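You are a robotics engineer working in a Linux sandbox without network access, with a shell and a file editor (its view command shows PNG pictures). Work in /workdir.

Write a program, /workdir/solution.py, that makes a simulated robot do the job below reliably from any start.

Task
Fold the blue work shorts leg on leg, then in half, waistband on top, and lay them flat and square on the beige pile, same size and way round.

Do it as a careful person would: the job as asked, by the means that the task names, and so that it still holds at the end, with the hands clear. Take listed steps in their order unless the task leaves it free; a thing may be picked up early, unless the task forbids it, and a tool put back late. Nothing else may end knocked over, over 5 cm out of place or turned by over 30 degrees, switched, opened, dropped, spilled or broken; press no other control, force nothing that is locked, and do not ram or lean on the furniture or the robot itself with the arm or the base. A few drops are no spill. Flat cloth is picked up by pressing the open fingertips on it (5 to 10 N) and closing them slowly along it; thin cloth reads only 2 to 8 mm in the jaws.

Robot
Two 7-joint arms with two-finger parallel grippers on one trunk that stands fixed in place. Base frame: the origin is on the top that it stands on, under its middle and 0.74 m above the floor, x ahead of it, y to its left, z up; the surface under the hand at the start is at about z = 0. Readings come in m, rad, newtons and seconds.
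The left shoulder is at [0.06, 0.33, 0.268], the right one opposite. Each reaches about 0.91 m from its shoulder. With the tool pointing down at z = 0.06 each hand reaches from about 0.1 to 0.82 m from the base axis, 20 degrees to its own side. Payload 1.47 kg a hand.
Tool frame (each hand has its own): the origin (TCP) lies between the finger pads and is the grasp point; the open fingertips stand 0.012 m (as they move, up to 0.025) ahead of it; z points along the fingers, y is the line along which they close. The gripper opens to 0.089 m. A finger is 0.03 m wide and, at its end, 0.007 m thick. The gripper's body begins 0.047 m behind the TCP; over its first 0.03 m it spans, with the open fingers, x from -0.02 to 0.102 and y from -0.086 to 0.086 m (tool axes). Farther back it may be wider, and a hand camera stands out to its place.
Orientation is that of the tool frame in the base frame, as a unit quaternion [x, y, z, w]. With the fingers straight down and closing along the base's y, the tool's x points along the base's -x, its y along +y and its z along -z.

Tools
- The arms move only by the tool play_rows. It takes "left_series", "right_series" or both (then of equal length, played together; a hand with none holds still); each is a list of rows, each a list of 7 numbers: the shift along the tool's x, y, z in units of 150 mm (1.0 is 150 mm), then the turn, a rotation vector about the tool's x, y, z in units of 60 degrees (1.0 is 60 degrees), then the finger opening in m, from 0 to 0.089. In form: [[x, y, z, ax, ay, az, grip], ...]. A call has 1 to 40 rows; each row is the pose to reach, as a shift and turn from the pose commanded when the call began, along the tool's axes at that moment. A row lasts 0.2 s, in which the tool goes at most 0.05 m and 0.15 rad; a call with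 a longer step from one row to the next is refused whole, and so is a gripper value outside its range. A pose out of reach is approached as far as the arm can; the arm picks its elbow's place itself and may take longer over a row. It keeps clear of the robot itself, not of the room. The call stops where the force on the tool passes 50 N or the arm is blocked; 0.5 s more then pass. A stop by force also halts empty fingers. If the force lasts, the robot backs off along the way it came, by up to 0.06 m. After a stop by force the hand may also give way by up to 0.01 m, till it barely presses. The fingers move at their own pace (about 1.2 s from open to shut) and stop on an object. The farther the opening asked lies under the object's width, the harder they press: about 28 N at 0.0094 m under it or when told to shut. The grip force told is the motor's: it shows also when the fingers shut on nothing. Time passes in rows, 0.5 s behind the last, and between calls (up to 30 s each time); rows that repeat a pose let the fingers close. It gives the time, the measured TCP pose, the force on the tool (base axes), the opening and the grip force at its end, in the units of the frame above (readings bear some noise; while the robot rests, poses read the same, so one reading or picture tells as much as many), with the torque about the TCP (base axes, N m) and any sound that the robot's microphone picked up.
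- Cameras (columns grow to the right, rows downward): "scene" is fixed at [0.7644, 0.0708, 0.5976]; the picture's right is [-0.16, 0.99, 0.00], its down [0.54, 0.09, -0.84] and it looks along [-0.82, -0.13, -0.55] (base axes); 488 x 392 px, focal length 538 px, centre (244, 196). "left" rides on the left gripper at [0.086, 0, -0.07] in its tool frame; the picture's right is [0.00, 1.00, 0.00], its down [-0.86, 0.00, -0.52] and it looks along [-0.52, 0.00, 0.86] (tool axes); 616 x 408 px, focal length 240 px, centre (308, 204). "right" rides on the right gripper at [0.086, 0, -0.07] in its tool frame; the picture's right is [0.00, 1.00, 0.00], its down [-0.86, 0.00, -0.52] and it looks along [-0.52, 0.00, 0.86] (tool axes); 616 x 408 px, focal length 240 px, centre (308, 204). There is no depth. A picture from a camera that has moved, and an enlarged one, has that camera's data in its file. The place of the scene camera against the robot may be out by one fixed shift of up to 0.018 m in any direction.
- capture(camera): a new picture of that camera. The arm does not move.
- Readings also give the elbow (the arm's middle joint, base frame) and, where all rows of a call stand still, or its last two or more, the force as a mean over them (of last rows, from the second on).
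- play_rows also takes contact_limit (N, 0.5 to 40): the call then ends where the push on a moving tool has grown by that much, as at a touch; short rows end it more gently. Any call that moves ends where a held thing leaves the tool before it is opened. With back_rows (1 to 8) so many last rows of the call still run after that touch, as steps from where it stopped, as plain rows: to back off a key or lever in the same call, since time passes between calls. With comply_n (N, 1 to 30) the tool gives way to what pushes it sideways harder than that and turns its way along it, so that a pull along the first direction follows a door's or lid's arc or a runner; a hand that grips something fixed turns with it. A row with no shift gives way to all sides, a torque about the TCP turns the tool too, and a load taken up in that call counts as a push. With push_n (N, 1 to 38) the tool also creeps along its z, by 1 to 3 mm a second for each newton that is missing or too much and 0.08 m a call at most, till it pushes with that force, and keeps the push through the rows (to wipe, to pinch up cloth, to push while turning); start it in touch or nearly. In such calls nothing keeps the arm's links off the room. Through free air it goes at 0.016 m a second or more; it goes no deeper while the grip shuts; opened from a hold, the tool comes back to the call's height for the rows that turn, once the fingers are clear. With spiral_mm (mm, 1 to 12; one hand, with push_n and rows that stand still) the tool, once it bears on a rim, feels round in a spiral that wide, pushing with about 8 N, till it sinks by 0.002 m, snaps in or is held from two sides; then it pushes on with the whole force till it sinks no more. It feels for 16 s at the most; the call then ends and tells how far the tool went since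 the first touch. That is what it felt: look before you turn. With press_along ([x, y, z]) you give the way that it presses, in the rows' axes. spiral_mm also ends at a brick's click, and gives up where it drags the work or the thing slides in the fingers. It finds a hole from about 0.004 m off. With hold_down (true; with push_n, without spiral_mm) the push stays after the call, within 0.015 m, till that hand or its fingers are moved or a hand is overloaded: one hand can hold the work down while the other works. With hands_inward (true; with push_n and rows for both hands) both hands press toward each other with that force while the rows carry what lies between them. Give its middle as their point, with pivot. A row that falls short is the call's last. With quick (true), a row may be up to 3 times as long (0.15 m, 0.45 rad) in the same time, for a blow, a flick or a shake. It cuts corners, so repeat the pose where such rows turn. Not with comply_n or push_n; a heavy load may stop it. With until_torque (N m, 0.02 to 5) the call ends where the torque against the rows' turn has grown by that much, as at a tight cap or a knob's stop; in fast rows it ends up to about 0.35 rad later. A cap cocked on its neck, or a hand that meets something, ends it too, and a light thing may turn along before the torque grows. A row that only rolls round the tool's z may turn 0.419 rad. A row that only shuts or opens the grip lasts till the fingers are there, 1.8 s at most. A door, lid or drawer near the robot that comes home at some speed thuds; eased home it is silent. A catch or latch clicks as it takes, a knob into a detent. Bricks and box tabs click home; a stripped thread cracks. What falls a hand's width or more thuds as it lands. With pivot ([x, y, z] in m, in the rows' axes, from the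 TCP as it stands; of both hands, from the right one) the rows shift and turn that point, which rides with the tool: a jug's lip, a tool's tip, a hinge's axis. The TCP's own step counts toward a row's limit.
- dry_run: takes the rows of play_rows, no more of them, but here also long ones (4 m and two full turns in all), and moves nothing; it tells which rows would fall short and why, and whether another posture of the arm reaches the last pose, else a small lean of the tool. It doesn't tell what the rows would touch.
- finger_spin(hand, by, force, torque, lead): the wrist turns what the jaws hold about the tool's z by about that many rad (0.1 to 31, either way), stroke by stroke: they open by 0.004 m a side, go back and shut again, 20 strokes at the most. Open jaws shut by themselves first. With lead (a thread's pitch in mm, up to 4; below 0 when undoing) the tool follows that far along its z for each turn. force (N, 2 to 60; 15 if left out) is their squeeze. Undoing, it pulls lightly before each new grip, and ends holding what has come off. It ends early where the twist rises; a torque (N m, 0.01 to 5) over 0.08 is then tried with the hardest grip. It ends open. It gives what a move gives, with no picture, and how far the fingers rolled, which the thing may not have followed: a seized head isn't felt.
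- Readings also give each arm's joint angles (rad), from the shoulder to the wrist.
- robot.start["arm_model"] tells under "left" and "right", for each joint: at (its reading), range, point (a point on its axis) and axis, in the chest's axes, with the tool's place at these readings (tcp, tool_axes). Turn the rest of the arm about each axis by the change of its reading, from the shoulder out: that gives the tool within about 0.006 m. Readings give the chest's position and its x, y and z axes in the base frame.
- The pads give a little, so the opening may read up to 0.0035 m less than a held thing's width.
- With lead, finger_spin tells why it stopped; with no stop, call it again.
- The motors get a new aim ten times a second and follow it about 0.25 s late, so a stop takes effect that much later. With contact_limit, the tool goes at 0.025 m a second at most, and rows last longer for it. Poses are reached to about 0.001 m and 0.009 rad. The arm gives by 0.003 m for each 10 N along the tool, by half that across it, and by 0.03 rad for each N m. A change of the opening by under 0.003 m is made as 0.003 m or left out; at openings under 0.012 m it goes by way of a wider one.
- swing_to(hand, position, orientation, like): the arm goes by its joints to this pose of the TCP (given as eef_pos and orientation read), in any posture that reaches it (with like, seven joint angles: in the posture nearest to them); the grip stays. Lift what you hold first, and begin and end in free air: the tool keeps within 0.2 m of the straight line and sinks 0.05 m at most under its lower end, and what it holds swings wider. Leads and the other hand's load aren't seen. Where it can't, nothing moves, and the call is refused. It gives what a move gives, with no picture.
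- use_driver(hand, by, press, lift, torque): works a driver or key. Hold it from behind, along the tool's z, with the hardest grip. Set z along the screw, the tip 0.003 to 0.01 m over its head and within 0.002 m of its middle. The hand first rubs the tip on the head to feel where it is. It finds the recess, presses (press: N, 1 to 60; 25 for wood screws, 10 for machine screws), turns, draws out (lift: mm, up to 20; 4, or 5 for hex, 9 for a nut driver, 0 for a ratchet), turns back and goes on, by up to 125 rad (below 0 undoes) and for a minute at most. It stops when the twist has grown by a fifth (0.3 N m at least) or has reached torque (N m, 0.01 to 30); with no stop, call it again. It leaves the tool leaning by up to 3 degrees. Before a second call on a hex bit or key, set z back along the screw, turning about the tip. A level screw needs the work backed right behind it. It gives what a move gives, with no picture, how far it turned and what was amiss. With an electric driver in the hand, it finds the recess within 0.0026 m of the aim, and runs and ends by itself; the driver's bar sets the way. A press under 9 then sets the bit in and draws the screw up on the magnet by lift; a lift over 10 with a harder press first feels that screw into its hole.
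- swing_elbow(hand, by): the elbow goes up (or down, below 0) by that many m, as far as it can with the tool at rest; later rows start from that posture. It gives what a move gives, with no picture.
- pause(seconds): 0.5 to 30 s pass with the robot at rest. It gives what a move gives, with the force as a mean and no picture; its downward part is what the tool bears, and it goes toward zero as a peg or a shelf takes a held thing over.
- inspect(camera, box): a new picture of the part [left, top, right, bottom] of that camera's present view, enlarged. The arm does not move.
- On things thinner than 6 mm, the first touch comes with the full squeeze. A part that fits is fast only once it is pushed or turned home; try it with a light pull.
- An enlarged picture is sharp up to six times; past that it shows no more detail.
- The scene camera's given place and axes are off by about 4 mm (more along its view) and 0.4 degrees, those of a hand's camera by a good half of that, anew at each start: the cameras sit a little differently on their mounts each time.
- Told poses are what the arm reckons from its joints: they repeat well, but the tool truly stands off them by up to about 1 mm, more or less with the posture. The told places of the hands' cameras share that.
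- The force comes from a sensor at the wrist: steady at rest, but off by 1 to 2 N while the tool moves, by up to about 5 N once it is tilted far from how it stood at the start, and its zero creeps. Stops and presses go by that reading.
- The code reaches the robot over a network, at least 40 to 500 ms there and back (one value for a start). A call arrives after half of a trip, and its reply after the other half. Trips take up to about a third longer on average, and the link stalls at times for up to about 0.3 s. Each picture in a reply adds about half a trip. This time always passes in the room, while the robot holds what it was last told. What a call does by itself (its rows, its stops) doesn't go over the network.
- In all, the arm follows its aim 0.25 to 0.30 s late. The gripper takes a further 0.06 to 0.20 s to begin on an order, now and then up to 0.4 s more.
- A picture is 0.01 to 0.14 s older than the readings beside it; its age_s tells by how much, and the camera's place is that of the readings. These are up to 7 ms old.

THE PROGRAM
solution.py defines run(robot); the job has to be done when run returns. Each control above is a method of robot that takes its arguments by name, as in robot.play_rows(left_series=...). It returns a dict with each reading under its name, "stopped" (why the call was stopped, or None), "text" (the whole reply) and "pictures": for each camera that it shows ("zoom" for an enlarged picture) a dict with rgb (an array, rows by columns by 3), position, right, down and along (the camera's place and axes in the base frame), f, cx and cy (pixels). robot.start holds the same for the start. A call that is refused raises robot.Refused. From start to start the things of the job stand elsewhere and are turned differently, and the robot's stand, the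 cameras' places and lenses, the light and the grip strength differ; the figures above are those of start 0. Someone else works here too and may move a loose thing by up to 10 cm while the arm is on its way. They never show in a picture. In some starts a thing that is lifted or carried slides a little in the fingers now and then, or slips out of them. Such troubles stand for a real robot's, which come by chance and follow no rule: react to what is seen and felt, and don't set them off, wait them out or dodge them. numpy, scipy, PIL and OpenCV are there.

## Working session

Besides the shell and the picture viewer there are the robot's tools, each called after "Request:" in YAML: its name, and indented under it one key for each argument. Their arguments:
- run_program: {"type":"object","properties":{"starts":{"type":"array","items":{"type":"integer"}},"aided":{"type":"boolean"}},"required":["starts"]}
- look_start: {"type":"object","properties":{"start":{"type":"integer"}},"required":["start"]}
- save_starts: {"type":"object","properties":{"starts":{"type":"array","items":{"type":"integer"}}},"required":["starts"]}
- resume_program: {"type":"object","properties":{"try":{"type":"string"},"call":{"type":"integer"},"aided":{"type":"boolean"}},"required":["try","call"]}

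Start 0 reads:
t: 0.0
left_eef_pos: [0.3641, 0.1441, 0.3528]
left_orientation: [0.0, 1.0, 0.0, 0.0]
left_wrist_force: [0.0, 0.0, 0.0]
left_wrist_torque: [0.0, 0.0, 0.0]
left_width: 0.0888
left_grip_force: 0.1
left_joint angles: [1.07, -0.454, -0.4, 2.079, -0.171, 1.485, -2.419]
left_elbow: [0.037, 0.414, 0.5532]
right_eef_pos: [0.3643, -0.1449, 0.3407]
right_orientation: [-0.002, 1.0, -0.002, 0.001]
right_wrist_force: [0.0, 0.0, 0.0]
right_wrist_torque: [0.0, 0.0, 0.0]
right_width: 0.0888
right_grip_force: 0.0
right_joint angles: [1.042, -0.454, -0.384, 2.117, -0.169, 1.452, -2.431]
right_elbow: [0.034, -0.4131, 0.5531]
chest position: [-0.0001, 0.0002, 0.2679]
chest axes: [[1.0, 0.0004, 0.0], [-0.0004, 1.0, 0.0], [0.0, 0.0, 1.0]]
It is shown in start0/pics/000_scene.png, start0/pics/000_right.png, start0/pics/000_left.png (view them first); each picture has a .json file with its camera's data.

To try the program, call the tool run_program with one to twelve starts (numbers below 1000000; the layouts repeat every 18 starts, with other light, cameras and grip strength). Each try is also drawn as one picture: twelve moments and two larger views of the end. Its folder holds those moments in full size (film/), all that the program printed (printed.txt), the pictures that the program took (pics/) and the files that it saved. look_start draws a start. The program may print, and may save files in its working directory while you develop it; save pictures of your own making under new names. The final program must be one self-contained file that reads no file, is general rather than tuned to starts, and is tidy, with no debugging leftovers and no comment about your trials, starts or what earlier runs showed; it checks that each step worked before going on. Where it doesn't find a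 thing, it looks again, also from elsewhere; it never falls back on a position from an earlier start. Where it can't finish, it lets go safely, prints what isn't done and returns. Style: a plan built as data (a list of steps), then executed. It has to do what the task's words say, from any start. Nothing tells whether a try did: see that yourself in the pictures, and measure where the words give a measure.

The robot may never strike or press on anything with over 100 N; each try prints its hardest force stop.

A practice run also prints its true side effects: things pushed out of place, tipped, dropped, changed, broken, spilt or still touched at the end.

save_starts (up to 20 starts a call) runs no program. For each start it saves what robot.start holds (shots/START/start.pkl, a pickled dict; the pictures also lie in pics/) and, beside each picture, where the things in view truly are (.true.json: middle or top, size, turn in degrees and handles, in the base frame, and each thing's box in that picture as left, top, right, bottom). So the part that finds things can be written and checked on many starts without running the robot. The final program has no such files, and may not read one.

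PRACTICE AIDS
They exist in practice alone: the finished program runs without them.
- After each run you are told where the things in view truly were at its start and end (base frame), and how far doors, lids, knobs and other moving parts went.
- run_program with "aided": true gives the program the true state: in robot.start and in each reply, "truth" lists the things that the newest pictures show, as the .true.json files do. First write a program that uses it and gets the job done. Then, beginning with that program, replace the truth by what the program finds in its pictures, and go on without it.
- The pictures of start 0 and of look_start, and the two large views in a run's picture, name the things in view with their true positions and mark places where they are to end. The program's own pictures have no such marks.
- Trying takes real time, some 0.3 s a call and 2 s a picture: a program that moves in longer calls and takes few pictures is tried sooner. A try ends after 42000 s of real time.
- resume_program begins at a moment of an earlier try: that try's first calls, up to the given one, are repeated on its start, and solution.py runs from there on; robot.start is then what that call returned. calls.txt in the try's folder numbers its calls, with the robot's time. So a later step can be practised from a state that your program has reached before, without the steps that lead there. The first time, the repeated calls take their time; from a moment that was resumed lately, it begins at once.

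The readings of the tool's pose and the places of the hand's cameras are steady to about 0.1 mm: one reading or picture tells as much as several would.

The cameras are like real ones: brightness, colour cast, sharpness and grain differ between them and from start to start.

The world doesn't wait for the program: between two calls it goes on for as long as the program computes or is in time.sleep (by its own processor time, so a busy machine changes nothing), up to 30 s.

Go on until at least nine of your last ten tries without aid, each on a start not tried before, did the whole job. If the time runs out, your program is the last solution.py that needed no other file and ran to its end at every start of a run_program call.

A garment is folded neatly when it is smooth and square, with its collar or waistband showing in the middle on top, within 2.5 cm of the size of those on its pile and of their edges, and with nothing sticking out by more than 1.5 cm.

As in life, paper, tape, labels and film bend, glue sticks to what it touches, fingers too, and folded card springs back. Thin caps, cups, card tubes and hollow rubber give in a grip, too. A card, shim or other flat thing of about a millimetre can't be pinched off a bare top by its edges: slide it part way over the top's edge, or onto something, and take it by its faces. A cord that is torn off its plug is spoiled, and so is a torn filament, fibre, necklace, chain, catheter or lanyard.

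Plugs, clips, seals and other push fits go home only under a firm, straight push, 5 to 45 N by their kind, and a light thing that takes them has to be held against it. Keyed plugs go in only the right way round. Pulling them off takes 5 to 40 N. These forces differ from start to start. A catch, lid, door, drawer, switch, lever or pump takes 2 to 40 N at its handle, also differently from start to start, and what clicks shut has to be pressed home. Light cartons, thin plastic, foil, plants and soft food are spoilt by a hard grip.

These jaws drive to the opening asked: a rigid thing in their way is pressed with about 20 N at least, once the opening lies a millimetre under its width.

```bash
cd /workdir; ls -laR . | head -50; cat start0/pics/*.json; nproc; free -g; python3 -V; pip list 2>/dev/null | head -50
```

```text
.:
total 16
drwxr-xr-x  4 agent agent 4096 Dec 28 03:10 .
drwxr-xr-x 22 root  root  4096 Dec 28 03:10 ..
drwxr-xr-x  2 agent agent 4096 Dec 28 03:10 pics
drwxr-xr-x  3 agent agent 4096 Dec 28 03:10 start0

./pics:
total 8
drwxr-xr-x 2 agent agent 4096 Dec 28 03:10 .
drwxr-xr-x 4 agent agent 4096 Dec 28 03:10 ..

./start0:
total 12
drwxr-xr-x 3 agent agent 4096 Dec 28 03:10 .
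drwxr-xr-x 4 agent agent 4096 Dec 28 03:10 ..
drwxr-xr-x 2 agent agent 4096 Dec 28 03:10 pics

./start0/pics:
total 968
drwxr-xr-x 2 agent agent   4096 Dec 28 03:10 .
drwxr-xr-x 3 agent agent   4096 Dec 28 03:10 ..
-rw-r--r-- 1 agent agent    197 Jan  1  1970 000_left.json
-rw-r--r-- 1 agent agent 327764 Jan  1  1970 000_left.png
-rw-r--r-- 1 agent agent    197 Jan  1  1970 000_right.json
-rw-r--r-- 1 agent agent 359323 Jan  1  1970 000_right.png
-rw-r--r-- 1 agent agent    195 Jan  1  1970 000_scene.json
-rw-r--r-- 1 agent agent 274909 Jan  1  1970 000_scene.png
{"position": [0.2777, 0.1442, 0.4223], "right": [-0.0002, 1.0, -0.0009], "down": [0.8561, 0.0006, 0.5167], "along": [0.5167, -0.0007, -0.8561], "f": 240.1, "cx": 308.0, "cy": 204.0, "age_s": 0.025}{"position": [0.2786, -0.1451, 0.4109], "right": [-0.004, 1.0, -0.0036], "down": [0.8558, 0.0053, 0.5173], "along": [0.5173, -0.0011, -0.8558], "f": 240.1, "cx": 308.0, "cy": 204.0, "age_s": 0.041}{"position": [0.7644, 0.0708, 0.5976], "right": [-0.1589, 0.9873, 0.0], "down": [0.543, 0.0874, -0.8352], "along": [-0.8246, -0.1327, -0.55], "f": 538.5, "cx": 244.0, "cy": 196.0, "age_s": 0.018}2
               total        used        free      shared  buff/cache   available
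Mem:               3           0           3           0           0           3
Swap:              0           0           0
Python 3.13.15
```

View /workdir/start0/pics/000_scene.png

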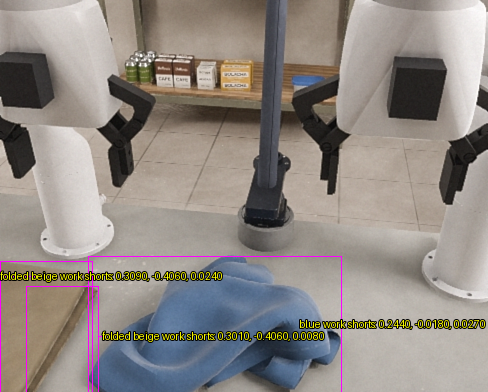

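View /workdir/start0/pics/000_left.png

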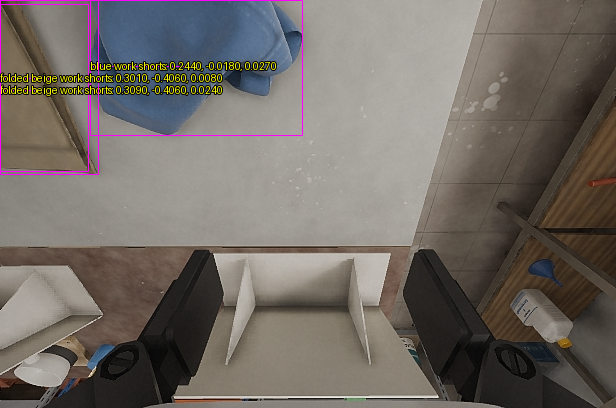

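View /workdir/start0/pics/000_right.png

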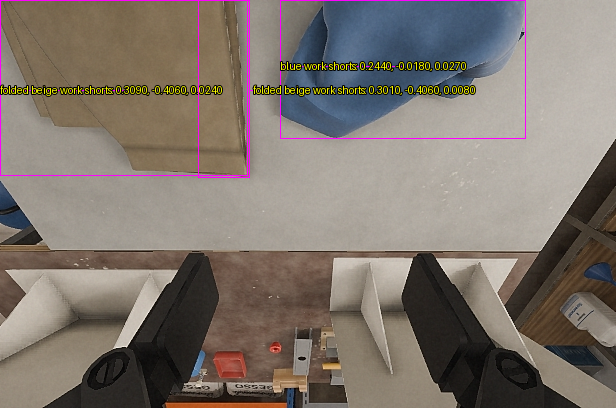

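Request:
save_starts:
  starts: [0,1,2,3,4,5,6,7,8,9,10,11,12,13,14,15,16,17]

```text
shots/0: start.pkl, pics/000_scene.true.json, pics/000_right.true.json, pics/000_left.true.json
shots/1: start.pkl, pics/000_scene.true.json, pics/000_right.true.json, pics/000_left.true.json
shots/2: start.pkl, pics/000_scene.true.json, pics/000_right.true.json, pics/000_left.true.json
shots/3: start.pkl, pics/000_scene.true.json, pics/000_right.true.json, pics/000_left.true.json
shots/4: start.pkl, pics/000_scene.true.json, pics/000_right.true.json, pics/000_left.true.json
shots/5: start.pkl, pics/000_scene.true.json, pics/000_right.true.json, pics/000_left.true.json
shots/6: start.pkl, pics/000_scene.true.json, pics/000_right.true.json, pics/000_left.true.json
shots/7: start.pkl, pics/000_scene.true.json, pics/000_right.true.json, pics/000_left.true.json
shots/8: start.pkl, pics/000_scene.true.json, pics/000_right.true.json, pics/000_left.true.json
shots/9: start.pkl, pics/000_scene.true.json, pics/000_right.true.json, pics/000_left.true.json
shots/10: start.pkl, pics/000_scene.true.json, pics/000_right.true.json, pics/000_left.true.json
shots/11: start.pkl, pics/000_scene.true.json, pics/000_right.true.json, pics/000_left.true.json
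shots/12: start.pkl, pics/000_scene.true.json, pics/000_right.true.json, pics/000_left.true.json
shots/13: start.pkl, pics/000_scene.true.json, pics/000_right.true.json, pics/000_left.true.json
shots/14: start.pkl, pics/000_scene.true.json, pics/000_right.true.json, pics/000_left.true.json
shots/15: start.pkl, pics/000_scene.true.json, pics/000_right.true.json, pics/000_left.true.json
shots/16: start.pkl, pics/000_scene.true.json, pics/000_right.true.json, pics/000_left.true.json
shots/17: start.pkl, pics/000_scene.true.json, pics/000_right.true.json, pics/000_left.true.json
```

Request:
look_start:
  start: 1

```text
t: 0.0
left_eef_pos: [0.3871, 0.0557, 0.3223]
left_orientation: [0.001, 1.0, 0.0, 0.0]
left_wrist_force: [0.0, 0.0, 0.0]
left_wrist_torque: [0.0, 0.0, 0.0]
left_width: 0.0889
left_grip_force: 0.2
left_joint angles: [0.567, -0.182, 0.117, 1.963, 0.021, 1.358, -2.463]
left_elbow: [0.056, 0.3259, 0.5661]
right_eef_pos: [0.4007, -0.2313, 0.2801]
right_orientation: [0.0, 1.0, 0.0, 0.001]
right_wrist_force: [0.0, 0.0, 0.0]
right_wrist_torque: [0.0, 0.0, 0.0]
right_width: 0.0889
right_grip_force: 0.0
right_joint angles: [1.332, -0.674, -0.813, 2.271, -0.48, 1.393, -2.409]
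right_elbow: [0.0601, -0.4887, 0.52]
chest position: [0.0001, -0.0, 0.2679]
chest axes: [[1.0, -0.0002, 0.0], [0.0002, 1.0, 0.0], [0.0, 0.0, 1.0]]
pictures: runs/002_start1/pics/000_scene.png, runs/002_start1/pics/000_right.png, runs/002_start1/pics/000_left.png
```

```bash
cd /workdir; ls shots/0 shots/0/pics; cat shots/0/pics/*.true.json; python3 -c "
import pickle
d=pickle.load(open('shots/0/start.pkl','rb'))
for k,v in d.items():
    if k!='pictures': print(k, v)
for k,v in d['pictures'].items(): print(k,{a:b for a,b in v.items() if a!='rgb'})
"
python3 -c "
from PIL import Image
for cam in ['scene','left','right']:
    ims=[Image.open(f'shots/{i}/pics/000_{cam}.png') for i in range(18)]
    print([im.size for im in ims])
    W,H=400,300
    M=Image.new('RGB',(W*5,H*4))
    for i,im in enumerate(ims): M.paste(im.resize((W,H)),(W*(i%5),H*(i//5)))
    M.save(f'/tmp/m_{cam}.png')
"
```

```text
shots/0:
pics
start.pkl

shots/0/pics:
000_left.json
000_left.png
000_left.true.json
000_right.json
000_right.png
000_right.true.json
000_scene.json
000_scene.png
000_scene.true.json
{"time_s": 0.0, "things": [{"name": "blue work shorts", "centre": [0.244, -0.018, 0.027], "corners": [[0.086, -0.032, 0.002], [0.335, -0.189, 0.006], [0.39, -0.1, 0.002], [0.248, 0.134, 0.028]], "top_z": 0.085, "own_corners": [[0.284, -0.059, 0.002], [0.29, 0.065, 0.001], [0.288, 0.008, 0.013], [0.333, -0.027, 0.001]], "lies_open": 0.24, "neck": [0.282, 0.12, 0.034], "box": [90, 0, 302, 135]}, {"name": "folded beige work shorts", "centre": [0.309, -0.406, 0.024], "size": [0.317, 0.278, 0.016], "yaw": -91.0, "tilt": 0, "foot_top_z": [0.016, 0.032], "box": [0, 4, 88, 171]}, {"name": "folded beige work shorts", "centre": [0.301, -0.406, 0.008], "size": [0.317, 0.278, 0.016], "yaw": -94.0, "tilt": 0, "foot_top_z":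 [-0.003, 0.018], "box": [0, 0, 98, 174]}]}{"time_s": 0.0, "things": [{"name": "blue work shorts", "centre": [0.244, -0.018, 0.027], "corners": [[0.086, -0.032, 0.002], [0.335, -0.189, 0.006], [0.39, -0.1, 0.002], [0.248, 0.134, 0.028]], "top_z": 0.085, "own_corners": [[0.284, -0.059, 0.002], [0.29, 0.065, 0.001], [0.288, 0.008, 0.013], [0.333, -0.027, 0.001]], "lies_open": 0.24, "neck": [0.282, 0.12, 0.034], "box": [280, 0, 525, 138]}, {"name": "folded beige work shorts", "centre": [0.309, -0.406, 0.024], "size": [0.317, 0.278, 0.016], "yaw": -91.0, "tilt": 0, "foot_top_z": [0.016, 0.032], "box": [0, 0, 247, 175]}, {"name": "folded beige work shorts", "centre": [0.301, -0.406, 0.008], "size": [0.317, 0.278, 0.016], "yaw": -94.0, "tilt": 0, "foot_top_z": [-0.003, 0.018], "box": [198, 0, 249, 177]}]}{"time_s": 0.0, "things": [{"name": "blue work shorts", "centre": [0.244, -0.018, 0.027], "corners": [[0.086, -0.032, 0.002], [0.335, -0.189, 0.006], [0.39, -0.1, 0.002], [0.248, 0.134, 0.028]], "top_z": 0.085, "own_corners": [[0.284, -0.059, 0.002], [0.29, 0.065, 0.001], [0.288, 0.008, 0.013], [0.333, -0.027, 0.001]], "lies_open": 0.24, "neck": [0.282, 0.12, 0.034], "box": [88, 256, 341, 392]}, {"name": "folded beige work shorts", "centre": [0.309, -0.406, 0.024], "size": [0.317, 0.278, 0.016], "yaw": -91.0, "tilt": 0, "foot_top_z": [0.016, 0.032], "box": [0, 261, 92, 392]}, {"name": "folded beige work shorts", "centre": [0.301, -0.406, 0.008], "size": [0.317, 0.278, 0.016], "yaw": -94.0, "tilt": 0, "foot_top_z": [-0.003, 0.018], "box": [26, 286, 98, 392]}]}stopped None
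text t: 0.0
left_eef_pos: [0.3641, 0.1441, 0.3528]
left_orientation: [0.0, 1.0, 0.0, 0.0]
left_wrist_force: [0.0, 0.0, 0.0]
left_wrist_torque: [0.0, 0.0, 0.0]
left_width: 0.0888
left_grip_force: 0.1
left_joint angles: [1.07, -0.454, -0.4, 2.079, -0.171, 1.485, -2.419]
left_elbow: [0.037, 0.414, 0.5532]
right_eef_pos: [0.3643, -0.1449, 0.3407]
right_orientation: [-0.002, 1.0, -0.002, 0.001]
right_wrist_force: [0.0, 0.0, 0.0]
right_wrist_torque: [0.0, 0.0, 0.0]
right_width: 0.0888
right_grip_force: 0.0
right_joint angles: [1.042, -0.454, -0.384, 2.117, -0.169, 1.452, -2.431]
right_elbow: [0.034, -0.4131, 0.5531]
chest position: [-0.0001, 0.0002, 0.2679]
chest axes: [[1.0, 0.0004, 0.0], [-0.0004, 1.0, 0.0], [0.0, 0.0, 1.0]]
t 0.0
left_eef_pos [0.3641, 0.1441, 0.3528]
left_orientation [0.0, 1.0, 0.0, 0.0]
left_wrist_force [0.0, 0.0, 0.0]
left_wrist_torque [0.0, 0.0, 0.0]
left_width 0.0888
left_grip_force 0.1
left_joint angles [1.07, -0.454, -0.4, 2.079, -0.171, 1.485, -2.419]
left_elbow [0.037, 0.414, 0.5532]
right_eef_pos [0.3643, -0.1449, 0.3407]
right_orientation [-0.002, 1.0, -0.002, 0.001]
right_wrist_force [0.0, 0.0, 0.0]
right_wrist_torque [0.0, 0.0, 0.0]
right_width 0.0888
right_grip_force 0.0
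right_joint angles [1.042, -0.454, -0.384, 2.117, -0.169, 1.452, -2.431]
right_elbow [0.034, -0.4131, 0.5531]
chest position [-0.0001, 0.0002, 0.2679]
chest axes [[1.0, 0.0004, 0.0], [-0.0004, 1.0, 0.0], [0.0, 0.0, 1.0]]
arm_model {'left': {'at': [1.06989, -0.45361, -0.39933, 2.07886, -0.17157, 1.4851, -2.41955], 'range': [[-3.05433, 3.05433], [-2.02458, 2.05949], [-3.05433, 3.05433], [-0.05236, 3.15905], [-3.05433, 3.05433], [-1.65806, 3.10669], [-3.05433, 3.05433]], 'point': [[0.06, 0.33, 0.0], [0.06, 0.33, 0.0], [-0.0016, 0.4426, 0.2634], [0.0371, 0.4143, 0.2846], [0.3068, 0.1944, 0.3317], [0.3068, 0.1944, 0.3317], [0.3639, 0.1441, 0.2348]], 'axis': [[0.0, 0.0, -1.0], [0.8772, 0.4802, 0.0], [0.2104, -0.3843, -0.8989], [0.6403, 0.749, -0.1703], [-0.7477, 0.6586, 0.0847], [0.6609, 0.7505, -0.0002], [-0.0006, 0.0007, 1.0]], 'slides': [False, False, False, False, False, False, False], 'tcp': [0.364, 0.144, 0.085], 'tool_axes': [[-1.0, 0.0001, -0.0006], [0.0001, 1.0, -0.0007], [0.0006, -0.0007, -1.0]]}, 'right': {'at': [1.04196, -0.45379, -0.3838, 2.11743, -0.16895, 1.45176, -2.43107], 'range': [[-3.05433, 3.05433], [-2.02458, 2.05949], [-3.05433, 3.05433], [-0.05236, 3.15905], [-3.05433, 3.05433], [-1.65806, 3.10669], [-3.05433, 3.05433]], 'point': [[0.06, -0.33, 0.0], [0.06, -0.33, 0.0], [-0.0048, -0.4409, 0.2634], [0.0342, -0.413, 0.2847], [0.3066, -0.1941, 0.3195], [0.3066, -0.1941, 0.3195], [0.3641, -0.1446, 0.2224]], 'axis': [[0.0, 0.0, 1.0], [-0.8634, 0.5046, 0.0], [-0.2212, -0.3785, 0.8988], [-0.6308, 0.7584, 0.1641], [0.7504, 0.65, -0.12], [-0.655, 0.7556, -0.0029], [0.0009, -0.003, -1.0]], 'slides': [False, False, False, False, False, False, False], 'tcp': [0.3642, -0.145, 0.0726], 'tool_axes': [[-1.0, -0.0037, -0.0009], [-0.0037, 1.0, -0.003], [0.0009, -0.003, -1.0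]]}}
scene {'position': array([0.7644, 0.0708, 0.5976]), 'right': array([-0.1589,  0.9873,  0.    ]), 'down': array([ 0.543 ,  0.0874, -0.8352]), 'along': array([-0.8246, -0.1327, -0.55  ]), 'f': 538.5, 'cx': 244.0, 'cy': 196.0, 'age_s': 0.018}
right {'position': array([ 0.2786, -0.1451,  0.4109]), 'right': array([-0.004 ,  1.    , -0.0036]), 'down': array([0.8558, 0.0053, 0.5173]), 'along': array([ 0.5173, -0.0011, -0.8558]), 'f': 240.1, 'cx': 308.0, 'cy': 204.0, 'age_s': 0.041}
left {'position': array([0.2777, 0.1442, 0.4223]), 'right': array([-2.e-04,  1.e+00, -9.e-04]), 'down': array([8.561e-01, 6.000e-04, 5.167e-01]), 'along': array([ 5.167e-01, -7.000e-04, -8.561e-01]), 'f': 240.1, 'cx': 308.0, 'cy': 204.0, 'age_s': 0.025}
[(488, 392), (488, 392), (488, 392), (488, 392), (488, 392), (488, 392), (488, 392), (488, 392), (488, 392), (488, 392), (488, 392), (488, 392), (488, 392), (488, 392), (488, 392), (488, 392), (488, 392), (488, 392)]
[(616, 408), (616, 408), (616, 408), (616, 408), (616, 408), (616, 408), (616, 408), (616, 408), (616, 408), (616, 408), (616, 408), (616, 408), (616, 408), (616, 408), (616, 408), (616, 408), (616, 408), (616, 408)]
[(616, 408), (616, 408), (616, 408), (616, 408), (616, 408), (616, 408), (616, 408), (616, 408), (616, 408), (616, 408), (616, 408), (616, 408), (616, 408), (616, 408), (616, 408), (616, 408), (616, 408), (616, 408)]
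```

View /tmp/m_scene.png

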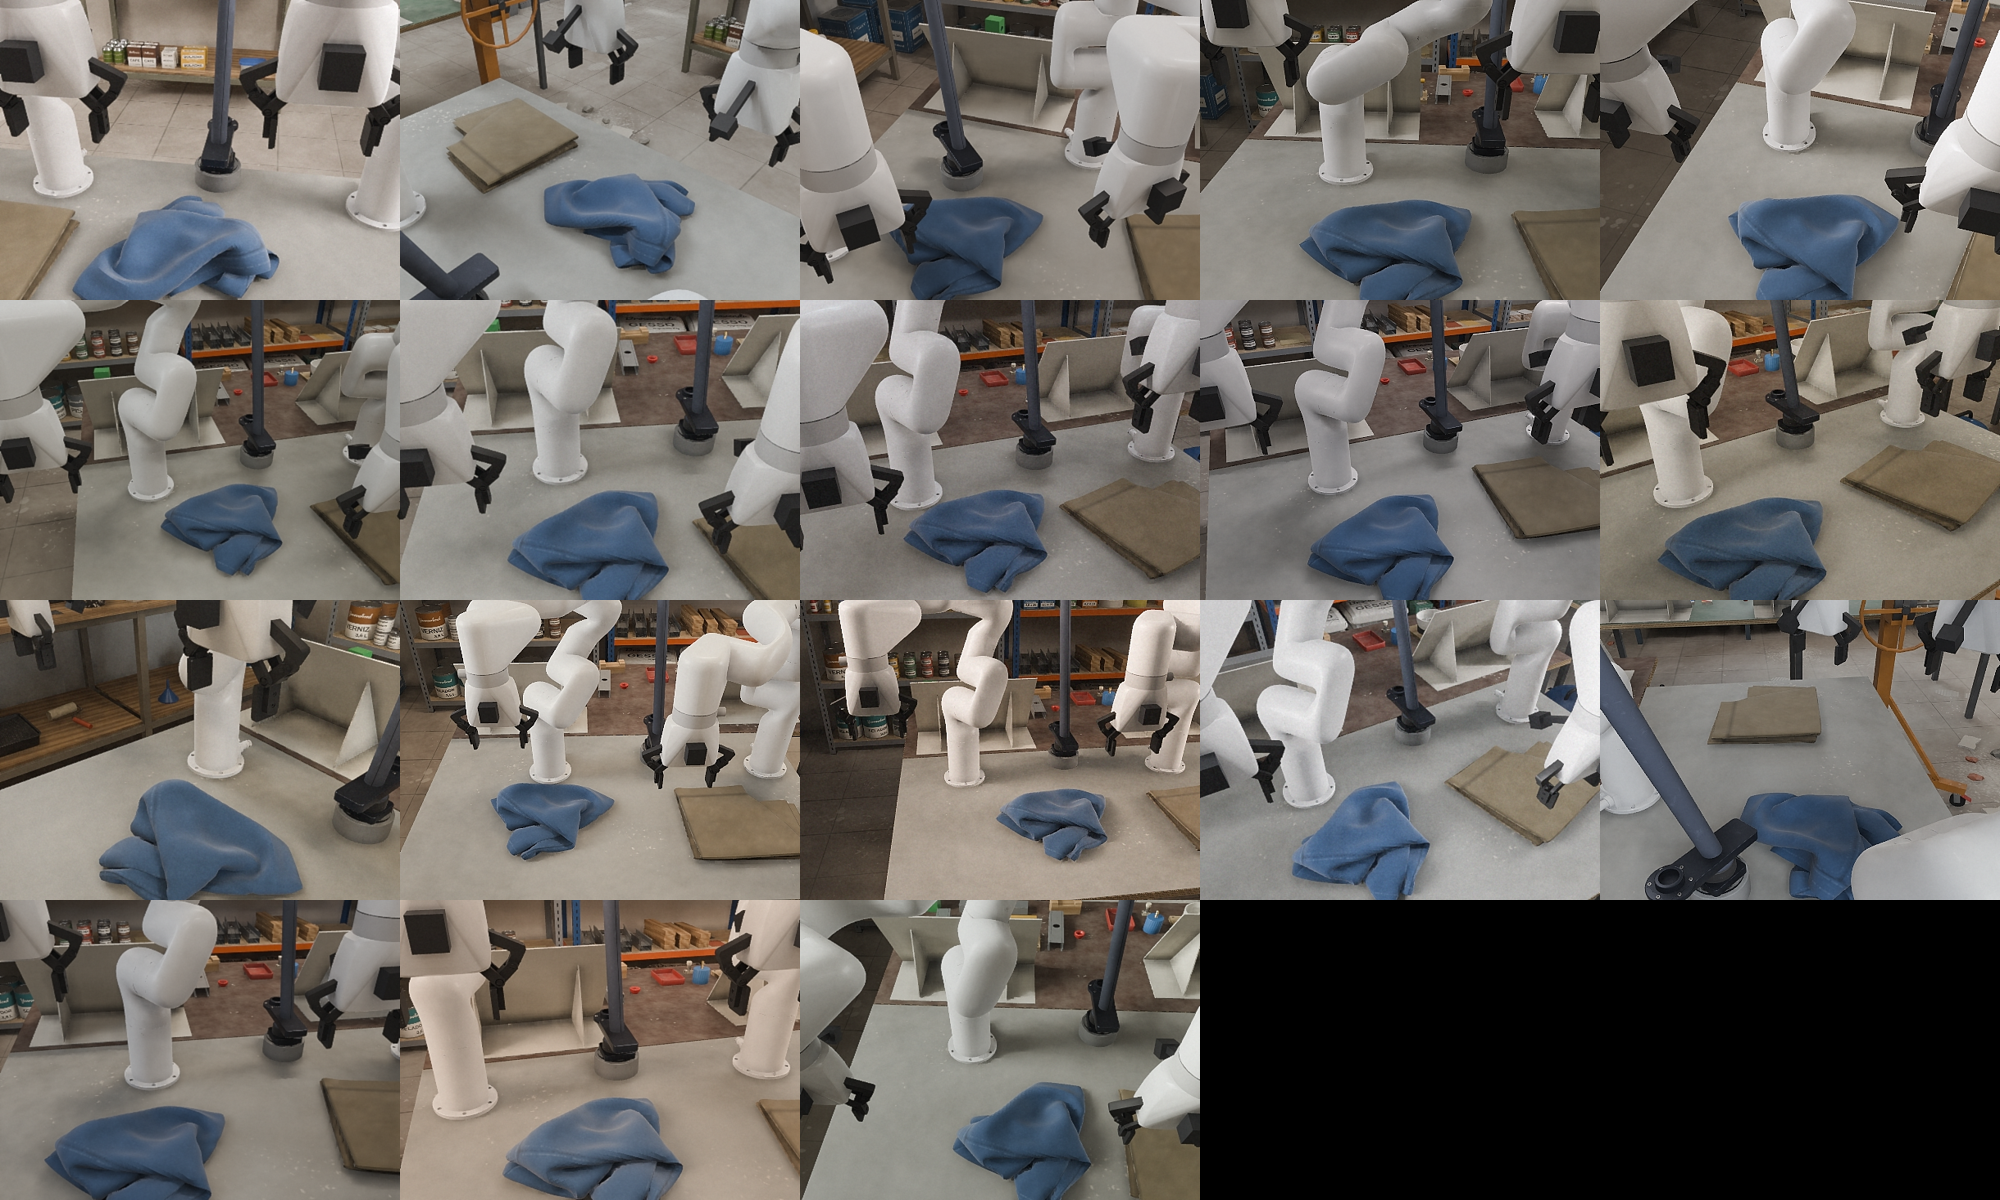

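View /tmp/m_right.png

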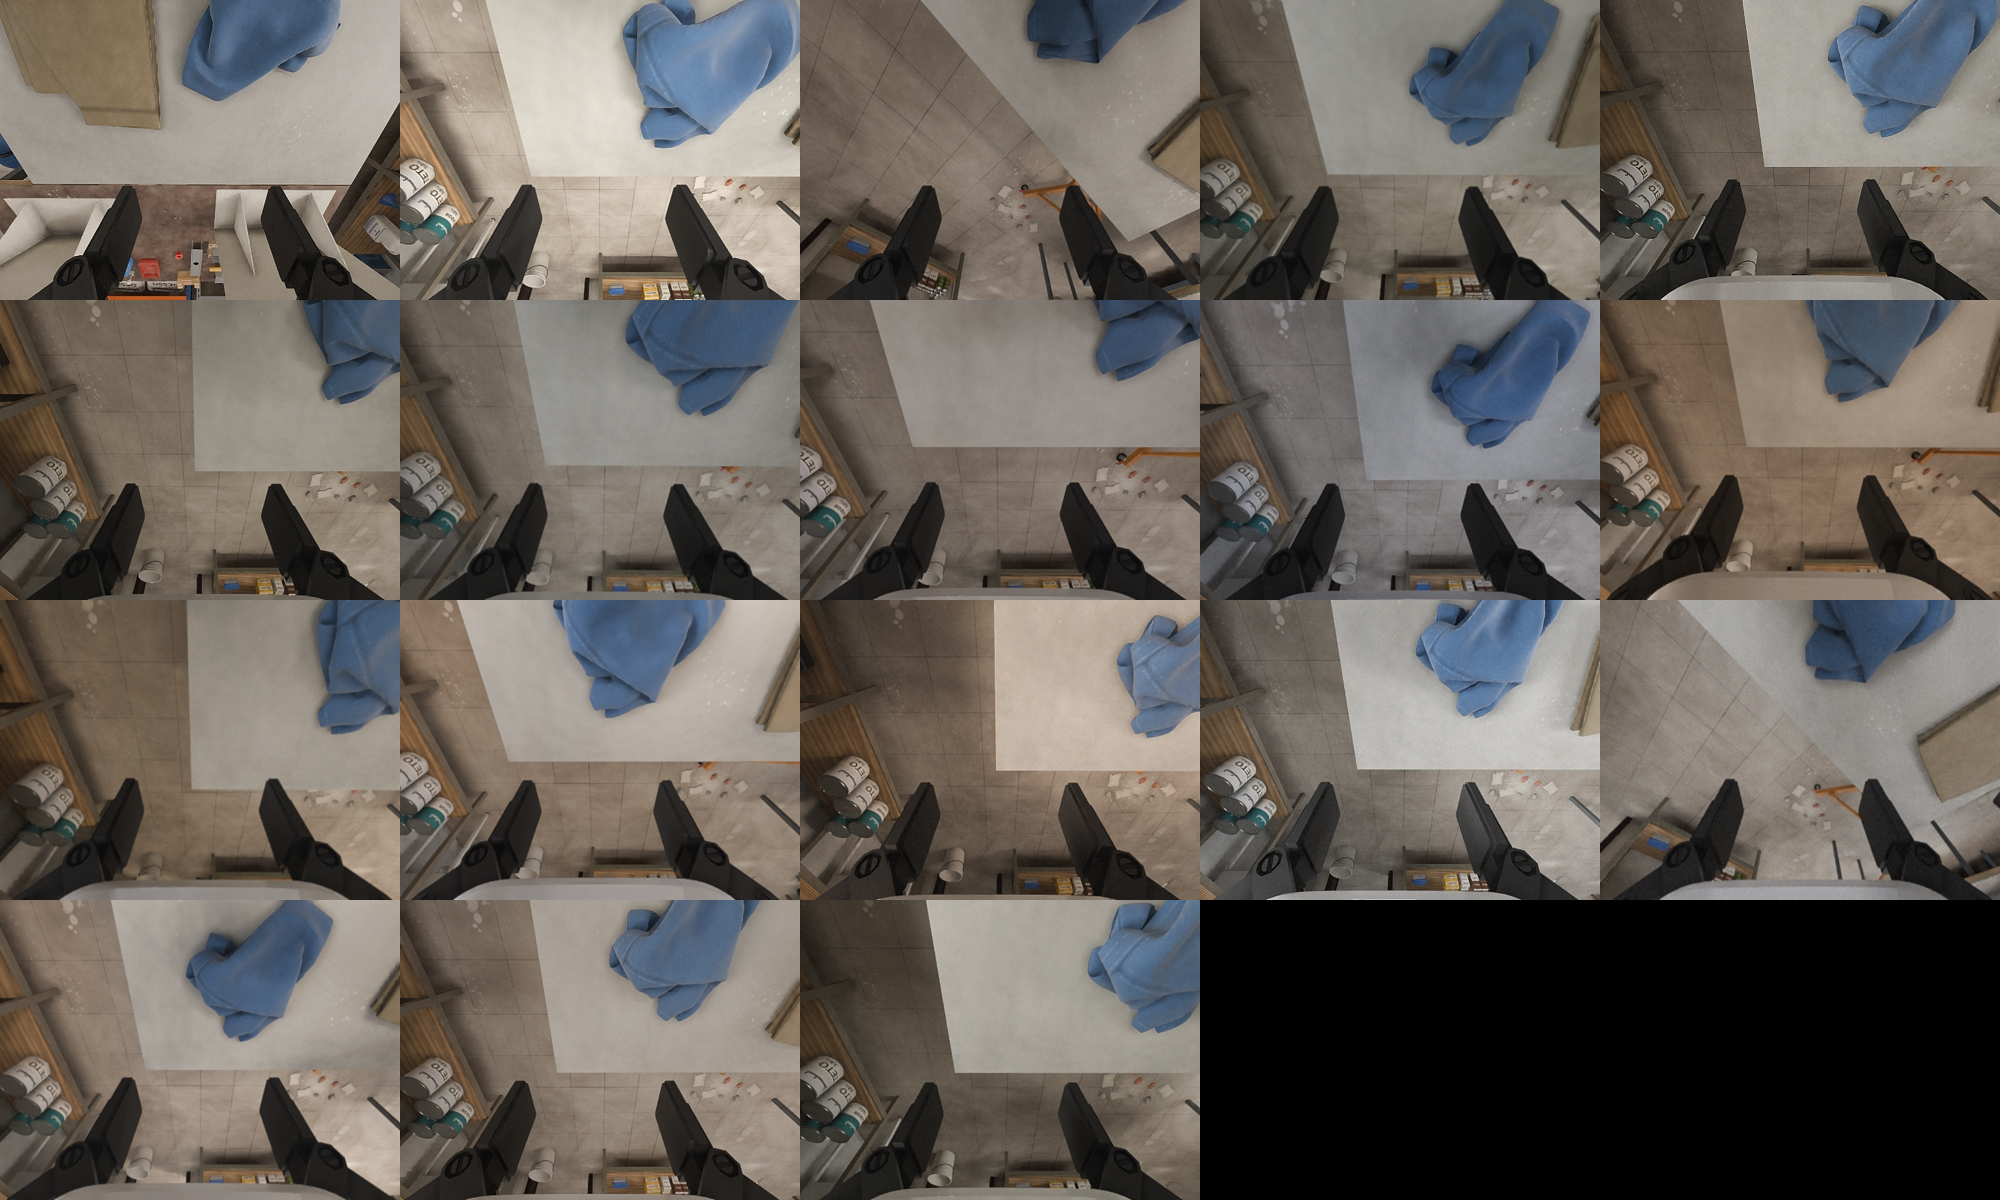

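```bash
cd /workdir; python3 -c "
import json,glob,pickle,numpy as np
np.set_printoptions(precision=3,suppress=True,linewidth=200)
for i in range(18):
    th={}
    for c in ['scene','left','right']:
        for t in json.load(open(f'shots/{i}/pics/000_{c}.true.json'))['things']:
            th[(t['name'],tuple(t['centre']))]=t
    d=pickle.load(open(f'shots/{i}/start.pkl','rb'))
    print('---',i, d['left_eef_pos'],d['left_orientation'],d['right_eef_pos'],d['right_orientation'], d['pictures']['scene']['position'],d['pictures']['scene']['along'],d['pictures']['scene']['f'],d['pictures']['left']['f'], d['chest position'])
    for t in th.values():
        print('   ',{k:v for k,v in t.items() if k not in('box','corners')})
"
```

```text
--- 0 [0.3641, 0.1441, 0.3528] [0.0, 1.0, 0.0, 0.0] [0.3643, -0.1449, 0.3407] [-0.002, 1.0, -0.002, 0.001] [0.764 0.071 0.598] [-0.825 -0.133 -0.55 ] 538.5 240.1 [-0.0001, 0.0002, 0.2679]
    {'name': 'blue work shorts', 'centre': [0.244, -0.018, 0.027], 'top_z': 0.085, 'own_corners': [[0.284, -0.059, 0.002], [0.29, 0.065, 0.001], [0.288, 0.008, 0.013], [0.333, -0.027, 0.001]], 'lies_open': 0.24, 'neck': [0.282, 0.12, 0.034]}
    {'name': 'folded beige work shorts', 'centre': [0.309, -0.406, 0.024], 'size': [0.317, 0.278, 0.016], 'yaw': -91.0, 'tilt': 0, 'foot_top_z': [0.016, 0.032]}
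    {'name': 'folded beige work shorts', 'centre': [0.301, -0.406, 0.008], 'size': [0.317, 0.278, 0.016], 'yaw': -94.0, 'tilt': 0, 'foot_top_z': [-0.003, 0.018]}
--- 1 [0.3871, 0.0557, 0.3223] [0.001, 1.0, 0.0, 0.0] [0.4007, -0.2313, 0.2801] [0.0, 1.0, 0.0, 0.001] [-0.128 -0.408  0.679] [ 0.598  0.522 -0.609] 538.5 240.1 [0.0001, -0.0, 0.2679]
    {'name': 'blue work shorts', 'centre': [0.359, -0.054, 0.027], 'top_z': 0.086, 'own_corners': [[0.335, -0.002, 0.001], [0.289, -0.118, 0.001], [0.31, -0.064, 0.013], [0.279, -0.017, 0.001]], 'lies_open': 0.24, 'neck': [0.278, -0.172, 0.034]}
    {'name': 'folded beige work shorts', 'centre': [0.38, 0.378, 0.024], 'size': [0.317, 0.278, 0.016], 'yaw': 85.0, 'tilt': 0, 'foot_top_z': [0.016, 0.032]}
    {'name': 'folded beige work shorts', 'centre': [0.388, 0.373, 0.008], 'size': [0.317, 0.278, 0.016], 'yaw': 82.0, 'tilt': 0, 'foot_top_z': [-0.003, 0.018]}
--- 2 [0.4567, 0.0728, 0.2651] [0.001, 1.0, 0.001, 0.0] [0.3817, -0.2619, 0.3038] [0.0, 1.0, 0.0, 0.0] [ 0.75  -0.273  0.752] [-0.689  0.344 -0.637] 538.5 240.1 [0.0002, 0.0001, 0.2679]
    {'name': 'blue work shorts', 'centre': [0.183, -0.095, 0.027], 'top_z': 0.085, 'own_corners': [[0.177, -0.037, 0.002], [0.096, -0.132, 0.001], [0.133, -0.088, 0.013], [0.119, -0.033, 0.001]], 'lies_open': 0.24, 'neck': [0.069, -0.18, 0.033]}
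    {'name': 'folded beige work shorts', 'centre': [0.482, 0.339, 0.024], 'size': [0.317, 0.278, 0.016], 'yaw': 63.0, 'tilt': 0, 'foot_top_z': [0.016, 0.032]}
    {'name': 'folded beige work shorts', 'centre': [0.484, 0.324, 0.008], 'size': [0.317, 0.278, 0.016], 'yaw': 61.0, 'tilt': 0, 'foot_top_z': [-0.003, 0.018]}
--- 3 [0.4627, -0.0145, 0.3581] [0.0, 1.0, 0.0, 0.0] [0.352, -0.3848, 0.3516] [0.0, 1.0, 0.0, 0.0] [ 0.919 -0.15   0.561] [-0.87  -0.052 -0.491] 538.5 240.1 [-0.0001, 0.0002, 0.268]
    {'name': 'blue work shorts', 'centre': [0.342, -0.21, 0.027], 'top_z': 0.086, 'own_corners': [[0.296, -0.174, 0.002], [0.308, -0.298, 0.001], [0.302, -0.241, 0.013], [0.253, -0.213, 0.001]], 'lies_open': 0.24, 'neck': [0.323, -0.351, 0.034]}
    {'name': 'folded beige work shorts', 'centre': [0.342, 0.203, 0.024], 'size': [0.317, 0.278, 0.016], 'yaw': 98.0, 'tilt': 0, 'foot_top_z': [0.016, 0.032]}
    {'name': 'folded beige work shorts', 'centre': [0.349, 0.2, 0.008], 'size': [0.317, 0.278, 0.016], 'yaw': 96.0, 'tilt': 0, 'foot_top_z': [-0.003, 0.018]}
--- 4 [0.4626, -0.0077, 0.3509] [0.0, 1.0, 0.0, -0.001] [0.4073, -0.4201, 0.3064] [0.0, 1.0, 0.0, 0.0] [ 0.737 -0.099  0.777] [-0.627 -0.186 -0.756] 538.5 240.1 [0.0001, -0.0001, 0.268]
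    {'name': 'blue work shorts', 'centre': [0.351, -0.213, 0.027], 'top_z': 0.086, 'own_corners': [[0.311, -0.172, 0.002], [0.306, -0.296, 0.001], [0.307, -0.239, 0.013], [0.262, -0.204, 0.001]], 'lies_open': 0.24, 'neck': [0.314, -0.351, 0.034]}
    {'name': 'folded beige work shorts', 'centre': [0.349, 0.238, 0.024], 'size': [0.317, 0.278, 0.016], 'yaw': 78.0, 'tilt': 0, 'foot_top_z': [0.016, 0.032]}
    {'name': 'folded beige work shorts', 'centre': [0.351, 0.228, 0.008], 'size': [0.317, 0.278, 0.016], 'yaw': 75.0, 'tilt': 0, 'foot_top_z': [-0.003, 0.018]}
--- 5 [0.5284, -0.0077, 0.2588] [0.0, 1.0, 0.0, 0.0] [0.3869, -0.5107, 0.3184] [0.0, 1.0, 0.0, 0.0] [ 0.878 -0.36   0.71 ] [-0.792  0.184 -0.582] 461.0 240.1 [0.0, -0.0001, 0.2679]
    {'name': 'blue work shorts', 'centre': [0.255, -0.176, 0.027], 'top_z': 0.085, 'own_corners': [[0.216, -0.134, 0.002], [0.207, -0.258, 0.001], [0.21, -0.2, 0.013], [0.166, -0.165, 0.001]], 'lies_open': 0.24, 'neck': [0.214, -0.313, 0.033]}
    {'name': 'folded beige work shorts', 'centre': [0.359, 0.24, 0.024], 'size': [0.317, 0.278, 0.016], 'yaw': 100.0, 'tilt': 0, 'foot_top_z': [0.016, 0.032]}
    {'name': 'folded beige work shorts', 'centre': [0.365, 0.236, 0.008], 'size': [0.317, 0.278, 0.016], 'yaw': 98.0, 'tilt': 0, 'foot_top_z': [-0.003, 0.018]}
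--- 6 [0.4927, -0.0815, 0.2371] [0.0, 1.0, 0.0, 0.0] [0.4332, -0.4722, 0.2834] [0.0, 1.0, 0.0, 0.0] [ 0.837 -0.321  0.688] [-0.774  0.085 -0.628] 538.5 240.1 [0.0, 0.0001, 0.2681]
    {'name': 'blue work shorts', 'centre': [0.318, -0.282, 0.027], 'top_z': 0.086, 'own_corners': [[0.27, -0.25, 0.001], [0.291, -0.372, 0.001], [0.281, -0.315, 0.013], [0.23, -0.291, 0.001]], 'lies_open': 0.24, 'neck': [0.31, -0.424, 0.034]}
    {'name': 'folded beige work shorts', 'centre': [0.357, 0.121, 0.024], 'size': [0.317, 0.278, 0.016], 'yaw': 109.0, 'tilt': 0, 'foot_top_z': [0.016, 0.032]}
    {'name': 'folded beige work shorts', 'centre': [0.368, 0.112, 0.008], 'size': [0.317, 0.278, 0.016], 'yaw': 106.0, 'tilt': 0, 'foot_top_z': [-0.003, 0.018]}
--- 7 [0.4628, -0.0061, 0.3611] [0.0, 1.0, 0.0, 0.0] [0.4484, -0.4627, 0.2611] [-0.002, 1.0, -0.001, 0.0] [ 0.888 -0.398  0.632] [-0.806  0.281 -0.521] 519.4 240.1 [0.0002, 0.0001, 0.2681]
    {'name': 'blue work shorts', 'centre': [0.257, -0.231, 0.027], 'top_z': 0.085, 'own_corners': [[0.221, -0.186, 0.001], [0.205, -0.31, 0.001], [0.212, -0.252, 0.013], [0.17, -0.214, 0.001]], 'lies_open': 0.24, 'neck': [0.208, -0.365, 0.033]}
    {'name': 'folded beige work shorts', 'centre': [0.32, 0.16, 0.024], 'size': [0.317, 0.278, 0.016], 'yaw': 105.0, 'tilt': 0, 'foot_top_z': [0.016, 0.032]}
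    {'name': 'folded beige work shorts', 'centre': [0.328, 0.153, 0.008], 'size': [0.317, 0.278, 0.016], 'yaw': 102.0, 'tilt': 0, 'foot_top_z': [-0.003, 0.018]}
--- 8 [0.462, -0.0307, 0.3419] [0.0, 1.0, 0.0, 0.0] [0.3423, -0.5131, 0.3365] [0.0, 1.0, 0.0, 0.002] [ 0.858 -0.455  0.668] [-0.757  0.288 -0.586] 482.9 240.1 [-0.0, -0.0, 0.2681]
    {'name': 'blue work shorts', 'centre': [0.331, -0.289, 0.027], 'top_z': 0.085, 'own_corners': [[0.288, -0.25, 0.002], [0.293, -0.375, 0.001], [0.29, -0.317, 0.013], [0.242, -0.287, 0.001]], 'lies_open': 0.24, 'neck': [0.305, -0.429, 0.034]}
    {'name': 'folded beige work shorts', 'centre': [0.308, 0.163, 0.024], 'size': [0.317, 0.278, 0.016], 'yaw': 83.0, 'tilt': 0, 'foot_top_z': [0.016, 0.032]}
    {'name': 'folded beige work shorts', 'centre': [0.315, 0.155, 0.008], 'size': [0.317, 0.278, 0.016], 'yaw': 81.0, 'tilt': 0, 'foot_top_z': [-0.003, 0.018]}
--- 9 [0.4623, -0.0183, 0.306] [0.0, 1.0, 0.0, -0.001] [0.4308, -0.4548, 0.361] [0.0, 1.0, 0.0, 0.0] [ 0.833 -0.541  0.593] [-0.707  0.478 -0.522] 538.5 240.1 [0.0001, -0.0001, 0.268]
    {'name': 'blue work shorts', 'centre': [0.316, -0.31, 0.027], 'top_z': 0.085, 'own_corners': [[0.29, -0.259, 0.002], [0.248, -0.376, 0.001], [0.267, -0.321, 0.013], [0.235, -0.275, 0.001]], 'lies_open': 0.24, 'neck': [0.239, -0.43, 0.034]}
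    {'name': 'folded beige work shorts', 'centre': [0.324, 0.163, 0.024], 'size': [0.317, 0.278, 0.016], 'yaw': 106.0, 'tilt': 0, 'foot_top_z': [0.016, 0.032]}
    {'name': 'folded beige work shorts', 'centre': [0.333, 0.155, 0.008], 'size': [0.317, 0.278, 0.016], 'yaw': 104.0, 'tilt': 0, 'foot_top_z': [-0.003, 0.018]}
--- 10 [0.3193, -0.0293, 0.3665] [0.0, 1.0, 0.0, 0.0] [0.3476, -0.5052, 0.2818] [0.0, 1.0, 0.001, 0.001] [0.605 0.249 0.557] [-0.54  -0.648 -0.537] 538.5 240.1 [-0.0001, -0.0, 0.2679]
    {'name': 'blue work shorts', 'centre': [0.273, -0.159, 0.027], 'top_z': 0.086, 'own_corners': [[0.243, -0.109, 0.002], [0.21, -0.229, 0.001], [0.225, -0.174, 0.013], [0.188, -0.13, 0.001]], 'lies_open': 0.24, 'neck': [0.206, -0.284, 0.034]}
    {'name': 'folded beige work shorts', 'centre': [0.354, 0.248, 0.024], 'size': [0.317, 0.278, 0.016], 'yaw': 74.0, 'tilt': 0, 'foot_top_z': [0.016, 0.032]}
    {'name': 'folded beige work shorts', 'centre': [0.352, 0.236, 0.008], 'size': [0.317, 0.278, 0.016], 'yaw': 71.0, 'tilt': 0, 'foot_top_z': [-0.003, 0.018]}
--- 11 [0.4618, -0.0279, 0.295] [0.001, 1.0, 0.0, 0.0] [0.3584, -0.3958, 0.3305] [0.0, 1.0, 0.0, -0.001] [ 1.111 -0.226  0.853] [-0.81   0.023 -0.587] 538.5 240.1 [0.0002, 0.0001, 0.2679]
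    {'name': 'blue work shorts', 'centre': [0.266, -0.339, 0.027], 'top_z': 0.085, 'own_corners': [[0.24, -0.287, 0.001], [0.199, -0.405, 0.001], [0.217, -0.35, 0.013], [0.184, -0.304, 0.001]], 'lies_open': 0.24, 'neck': [0.191, -0.459, 0.034]}
    {'name': 'folded beige work shorts', 'centre': [0.311, 0.192, 0.024], 'size': [0.317, 0.278, 0.016], 'yaw': 93.0, 'tilt': 0, 'foot_top_z': [0.016, 0.032]}
    {'name': 'folded beige work shorts', 'centre': [0.319, 0.193, 0.008], 'size': [0.317, 0.278, 0.016], 'yaw': 90.0, 'tilt': 0, 'foot_top_z': [-0.003, 0.018]}
--- 12 [0.4623, 0.0084, 0.3061] [0.001, 1.0, -0.001, 0.001] [0.3759, -0.5188, 0.3346] [0.001, 1.0, 0.0, 0.0] [ 1.243 -0.363  0.751] [-0.87   0.115 -0.479] 538.5 240.1 [-0.0, 0.0002, 0.2681]
    {'name': 'blue work shorts', 'centre': [0.333, -0.112, 0.027], 'top_z': 0.086, 'own_corners': [[0.293, -0.07, 0.002], [0.286, -0.194, 0.001], [0.289, -0.137, 0.013], [0.244, -0.102, 0.001]], 'lies_open': 0.24, 'neck': [0.293, -0.249, 0.034]}
--- 13 [0.4943, -0.0096, 0.269] [0.001, 1.0, 0.0, 0.0] [0.354, -0.4813, 0.3659] [0.0, 1.0, 0.0, 0.0] [ 0.735 -0.455  0.767] [-0.623  0.353 -0.698] 488.4 240.1 [-0.0001, -0.0001, 0.268]
    {'name': 'blue work shorts', 'centre': [0.275, -0.292, 0.027], 'top_z': 0.085, 'own_corners': [[0.23, -0.256, 0.002], [0.241, -0.379, 0.001], [0.236, -0.322, 0.013], [0.187, -0.294, 0.001]], 'lies_open': 0.24, 'neck': [0.256, -0.433, 0.034]}
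    {'name': 'folded beige work shorts', 'centre': [0.309, 0.158, 0.024], 'size': [0.317, 0.278, 0.016], 'yaw': 105.0, 'tilt': 0, 'foot_top_z': [0.016, 0.032]}
    {'name': 'folded beige work shorts', 'centre': [0.317, 0.151, 0.008], 'size': [0.317, 0.278, 0.016], 'yaw': 103.0, 'tilt': 0, 'foot_top_z': [-0.003, 0.018]}
--- 14 [0.3827, 0.0864, 0.2984] [-0.002, 1.0, 0.0, 0.0] [0.334, -0.2042, 0.3505] [0.0, 1.0, -0.001, -0.001] [-0.259 -0.376  0.63 ] [ 0.639  0.499 -0.585] 538.5 240.1 [0.0, -0.0, 0.2679]
    {'name': 'blue work shorts', 'centre': [0.182, -0.078, 0.027], 'top_z': 0.085, 'own_corners': [[0.175, -0.02, 0.002], [0.095, -0.116, 0.001], [0.132, -0.071, 0.013], [0.117, -0.017, 0.001]], 'lies_open': 0.24, 'neck': [0.068, -0.164, 0.033]}
    {'name': 'folded beige work shorts', 'centre': [0.507, 0.339, 0.024], 'size': [0.317, 0.278, 0.016], 'yaw': 40.0, 'tilt': 0, 'foot_top_z': [0.016, 0.032]}
    {'name': 'folded beige work shorts', 'centre': [0.509, 0.33, 0.008], 'size': [0.317, 0.278, 0.016], 'yaw': 38.0, 'tilt': 0, 'foot_top_z': [-0.003, 0.018]}
--- 15 [0.3888, -0.0467, 0.2782] [0.0, 1.0, 0.0, 0.0] [0.3545, -0.4884, 0.3591] [0.0, 1.0, 0.0, 0.0] [ 0.868 -0.354  0.574] [-0.837  0.123 -0.533] 512.7 240.1 [0.0001, 0.0001, 0.268]
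    {'name': 'blue work shorts', 'centre': [0.341, -0.372, 0.027], 'top_z': 0.085, 'own_corners': [[0.302, -0.33, 0.001], [0.293, -0.454, 0.001], [0.297, -0.396, 0.013], [0.253, -0.361, 0.001]], 'lies_open': 0.24, 'neck': [0.3, -0.509, 0.033]}
    {'name': 'folded beige work shorts', 'centre': [0.326, 0.161, 0.024], 'size': [0.317, 0.278, 0.016], 'yaw': 78.0, 'tilt': 0, 'foot_top_z': [0.016, 0.032]}
    {'name': 'folded beige work shorts', 'centre': [0.328, 0.152, 0.008], 'size': [0.317, 0.278, 0.016], 'yaw': 76.0, 'tilt': 0, 'foot_top_z': [-0.003, 0.018]}
--- 16 [0.3809, 0.0906, 0.3302] [0.001, 1.0, 0.0, 0.001] [0.3601, -0.2909, 0.3437] [0.0, 1.0, 0.0, 0.0] [ 0.828 -0.22   0.551] [-0.846  0.201 -0.495] 538.5 240.1 [-0.0, -0.0, 0.268]
    {'name': 'blue work shorts', 'centre': [0.286, -0.116, 0.027], 'top_z': 0.086, 'own_corners': [[0.238, -0.085, 0.002], [0.261, -0.207, 0.001], [0.249, -0.15, 0.013], [0.198, -0.127, 0.001]], 'lies_open': 0.24, 'neck': [0.281, -0.258, 0.033]}
    {'name': 'folded beige work shorts', 'centre': [0.375, 0.363, 0.024], 'size': [0.317, 0.278, 0.016], 'yaw': 80.0, 'tilt': 0, 'foot_top_z': [0.016, 0.032]}
    {'name': 'folded beige work shorts', 'centre': [0.379, 0.354, 0.008], 'size': [0.317, 0.278, 0.016], 'yaw': 78.0, 'tilt': 0, 'foot_top_z': [-0.003, 0.018]}
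--- 17 [0.4628, -0.0198, 0.3079] [0.0, 1.0, 0.0, 0.0] [0.4195, -0.5053, 0.2662] [0.0, 1.0, 0.001, 0.0] [ 0.721 -0.238  0.811] [-0.625 -0.025 -0.78 ] 487.5 240.1 [-0.0001, 0.0001, 0.2681]
    {'name': 'blue work shorts', 'centre': [0.34, -0.195, 0.027], 'top_z': 0.086, 'own_corners': [[0.29, -0.166, 0.002], [0.32, -0.287, 0.001], [0.306, -0.231, 0.013], [0.253, -0.211, 0.001]], 'lies_open': 0.24, 'neck': [0.343, -0.337, 0.034]}
    {'name': 'folded beige work shorts', 'centre': [0.345, 0.181, 0.024], 'size': [0.317, 0.278, 0.016], 'yaw': 89.0, 'tilt': 0, 'foot_top_z': [0.016, 0.032]}
    {'name': 'folded beige work shorts', 'centre': [0.353, 0.18, 0.008], 'size': [0.317, 0.278, 0.016], 'yaw': 86.0, 'tilt': 0, 'foot_top_z': [-0.003, 0.018]}
```

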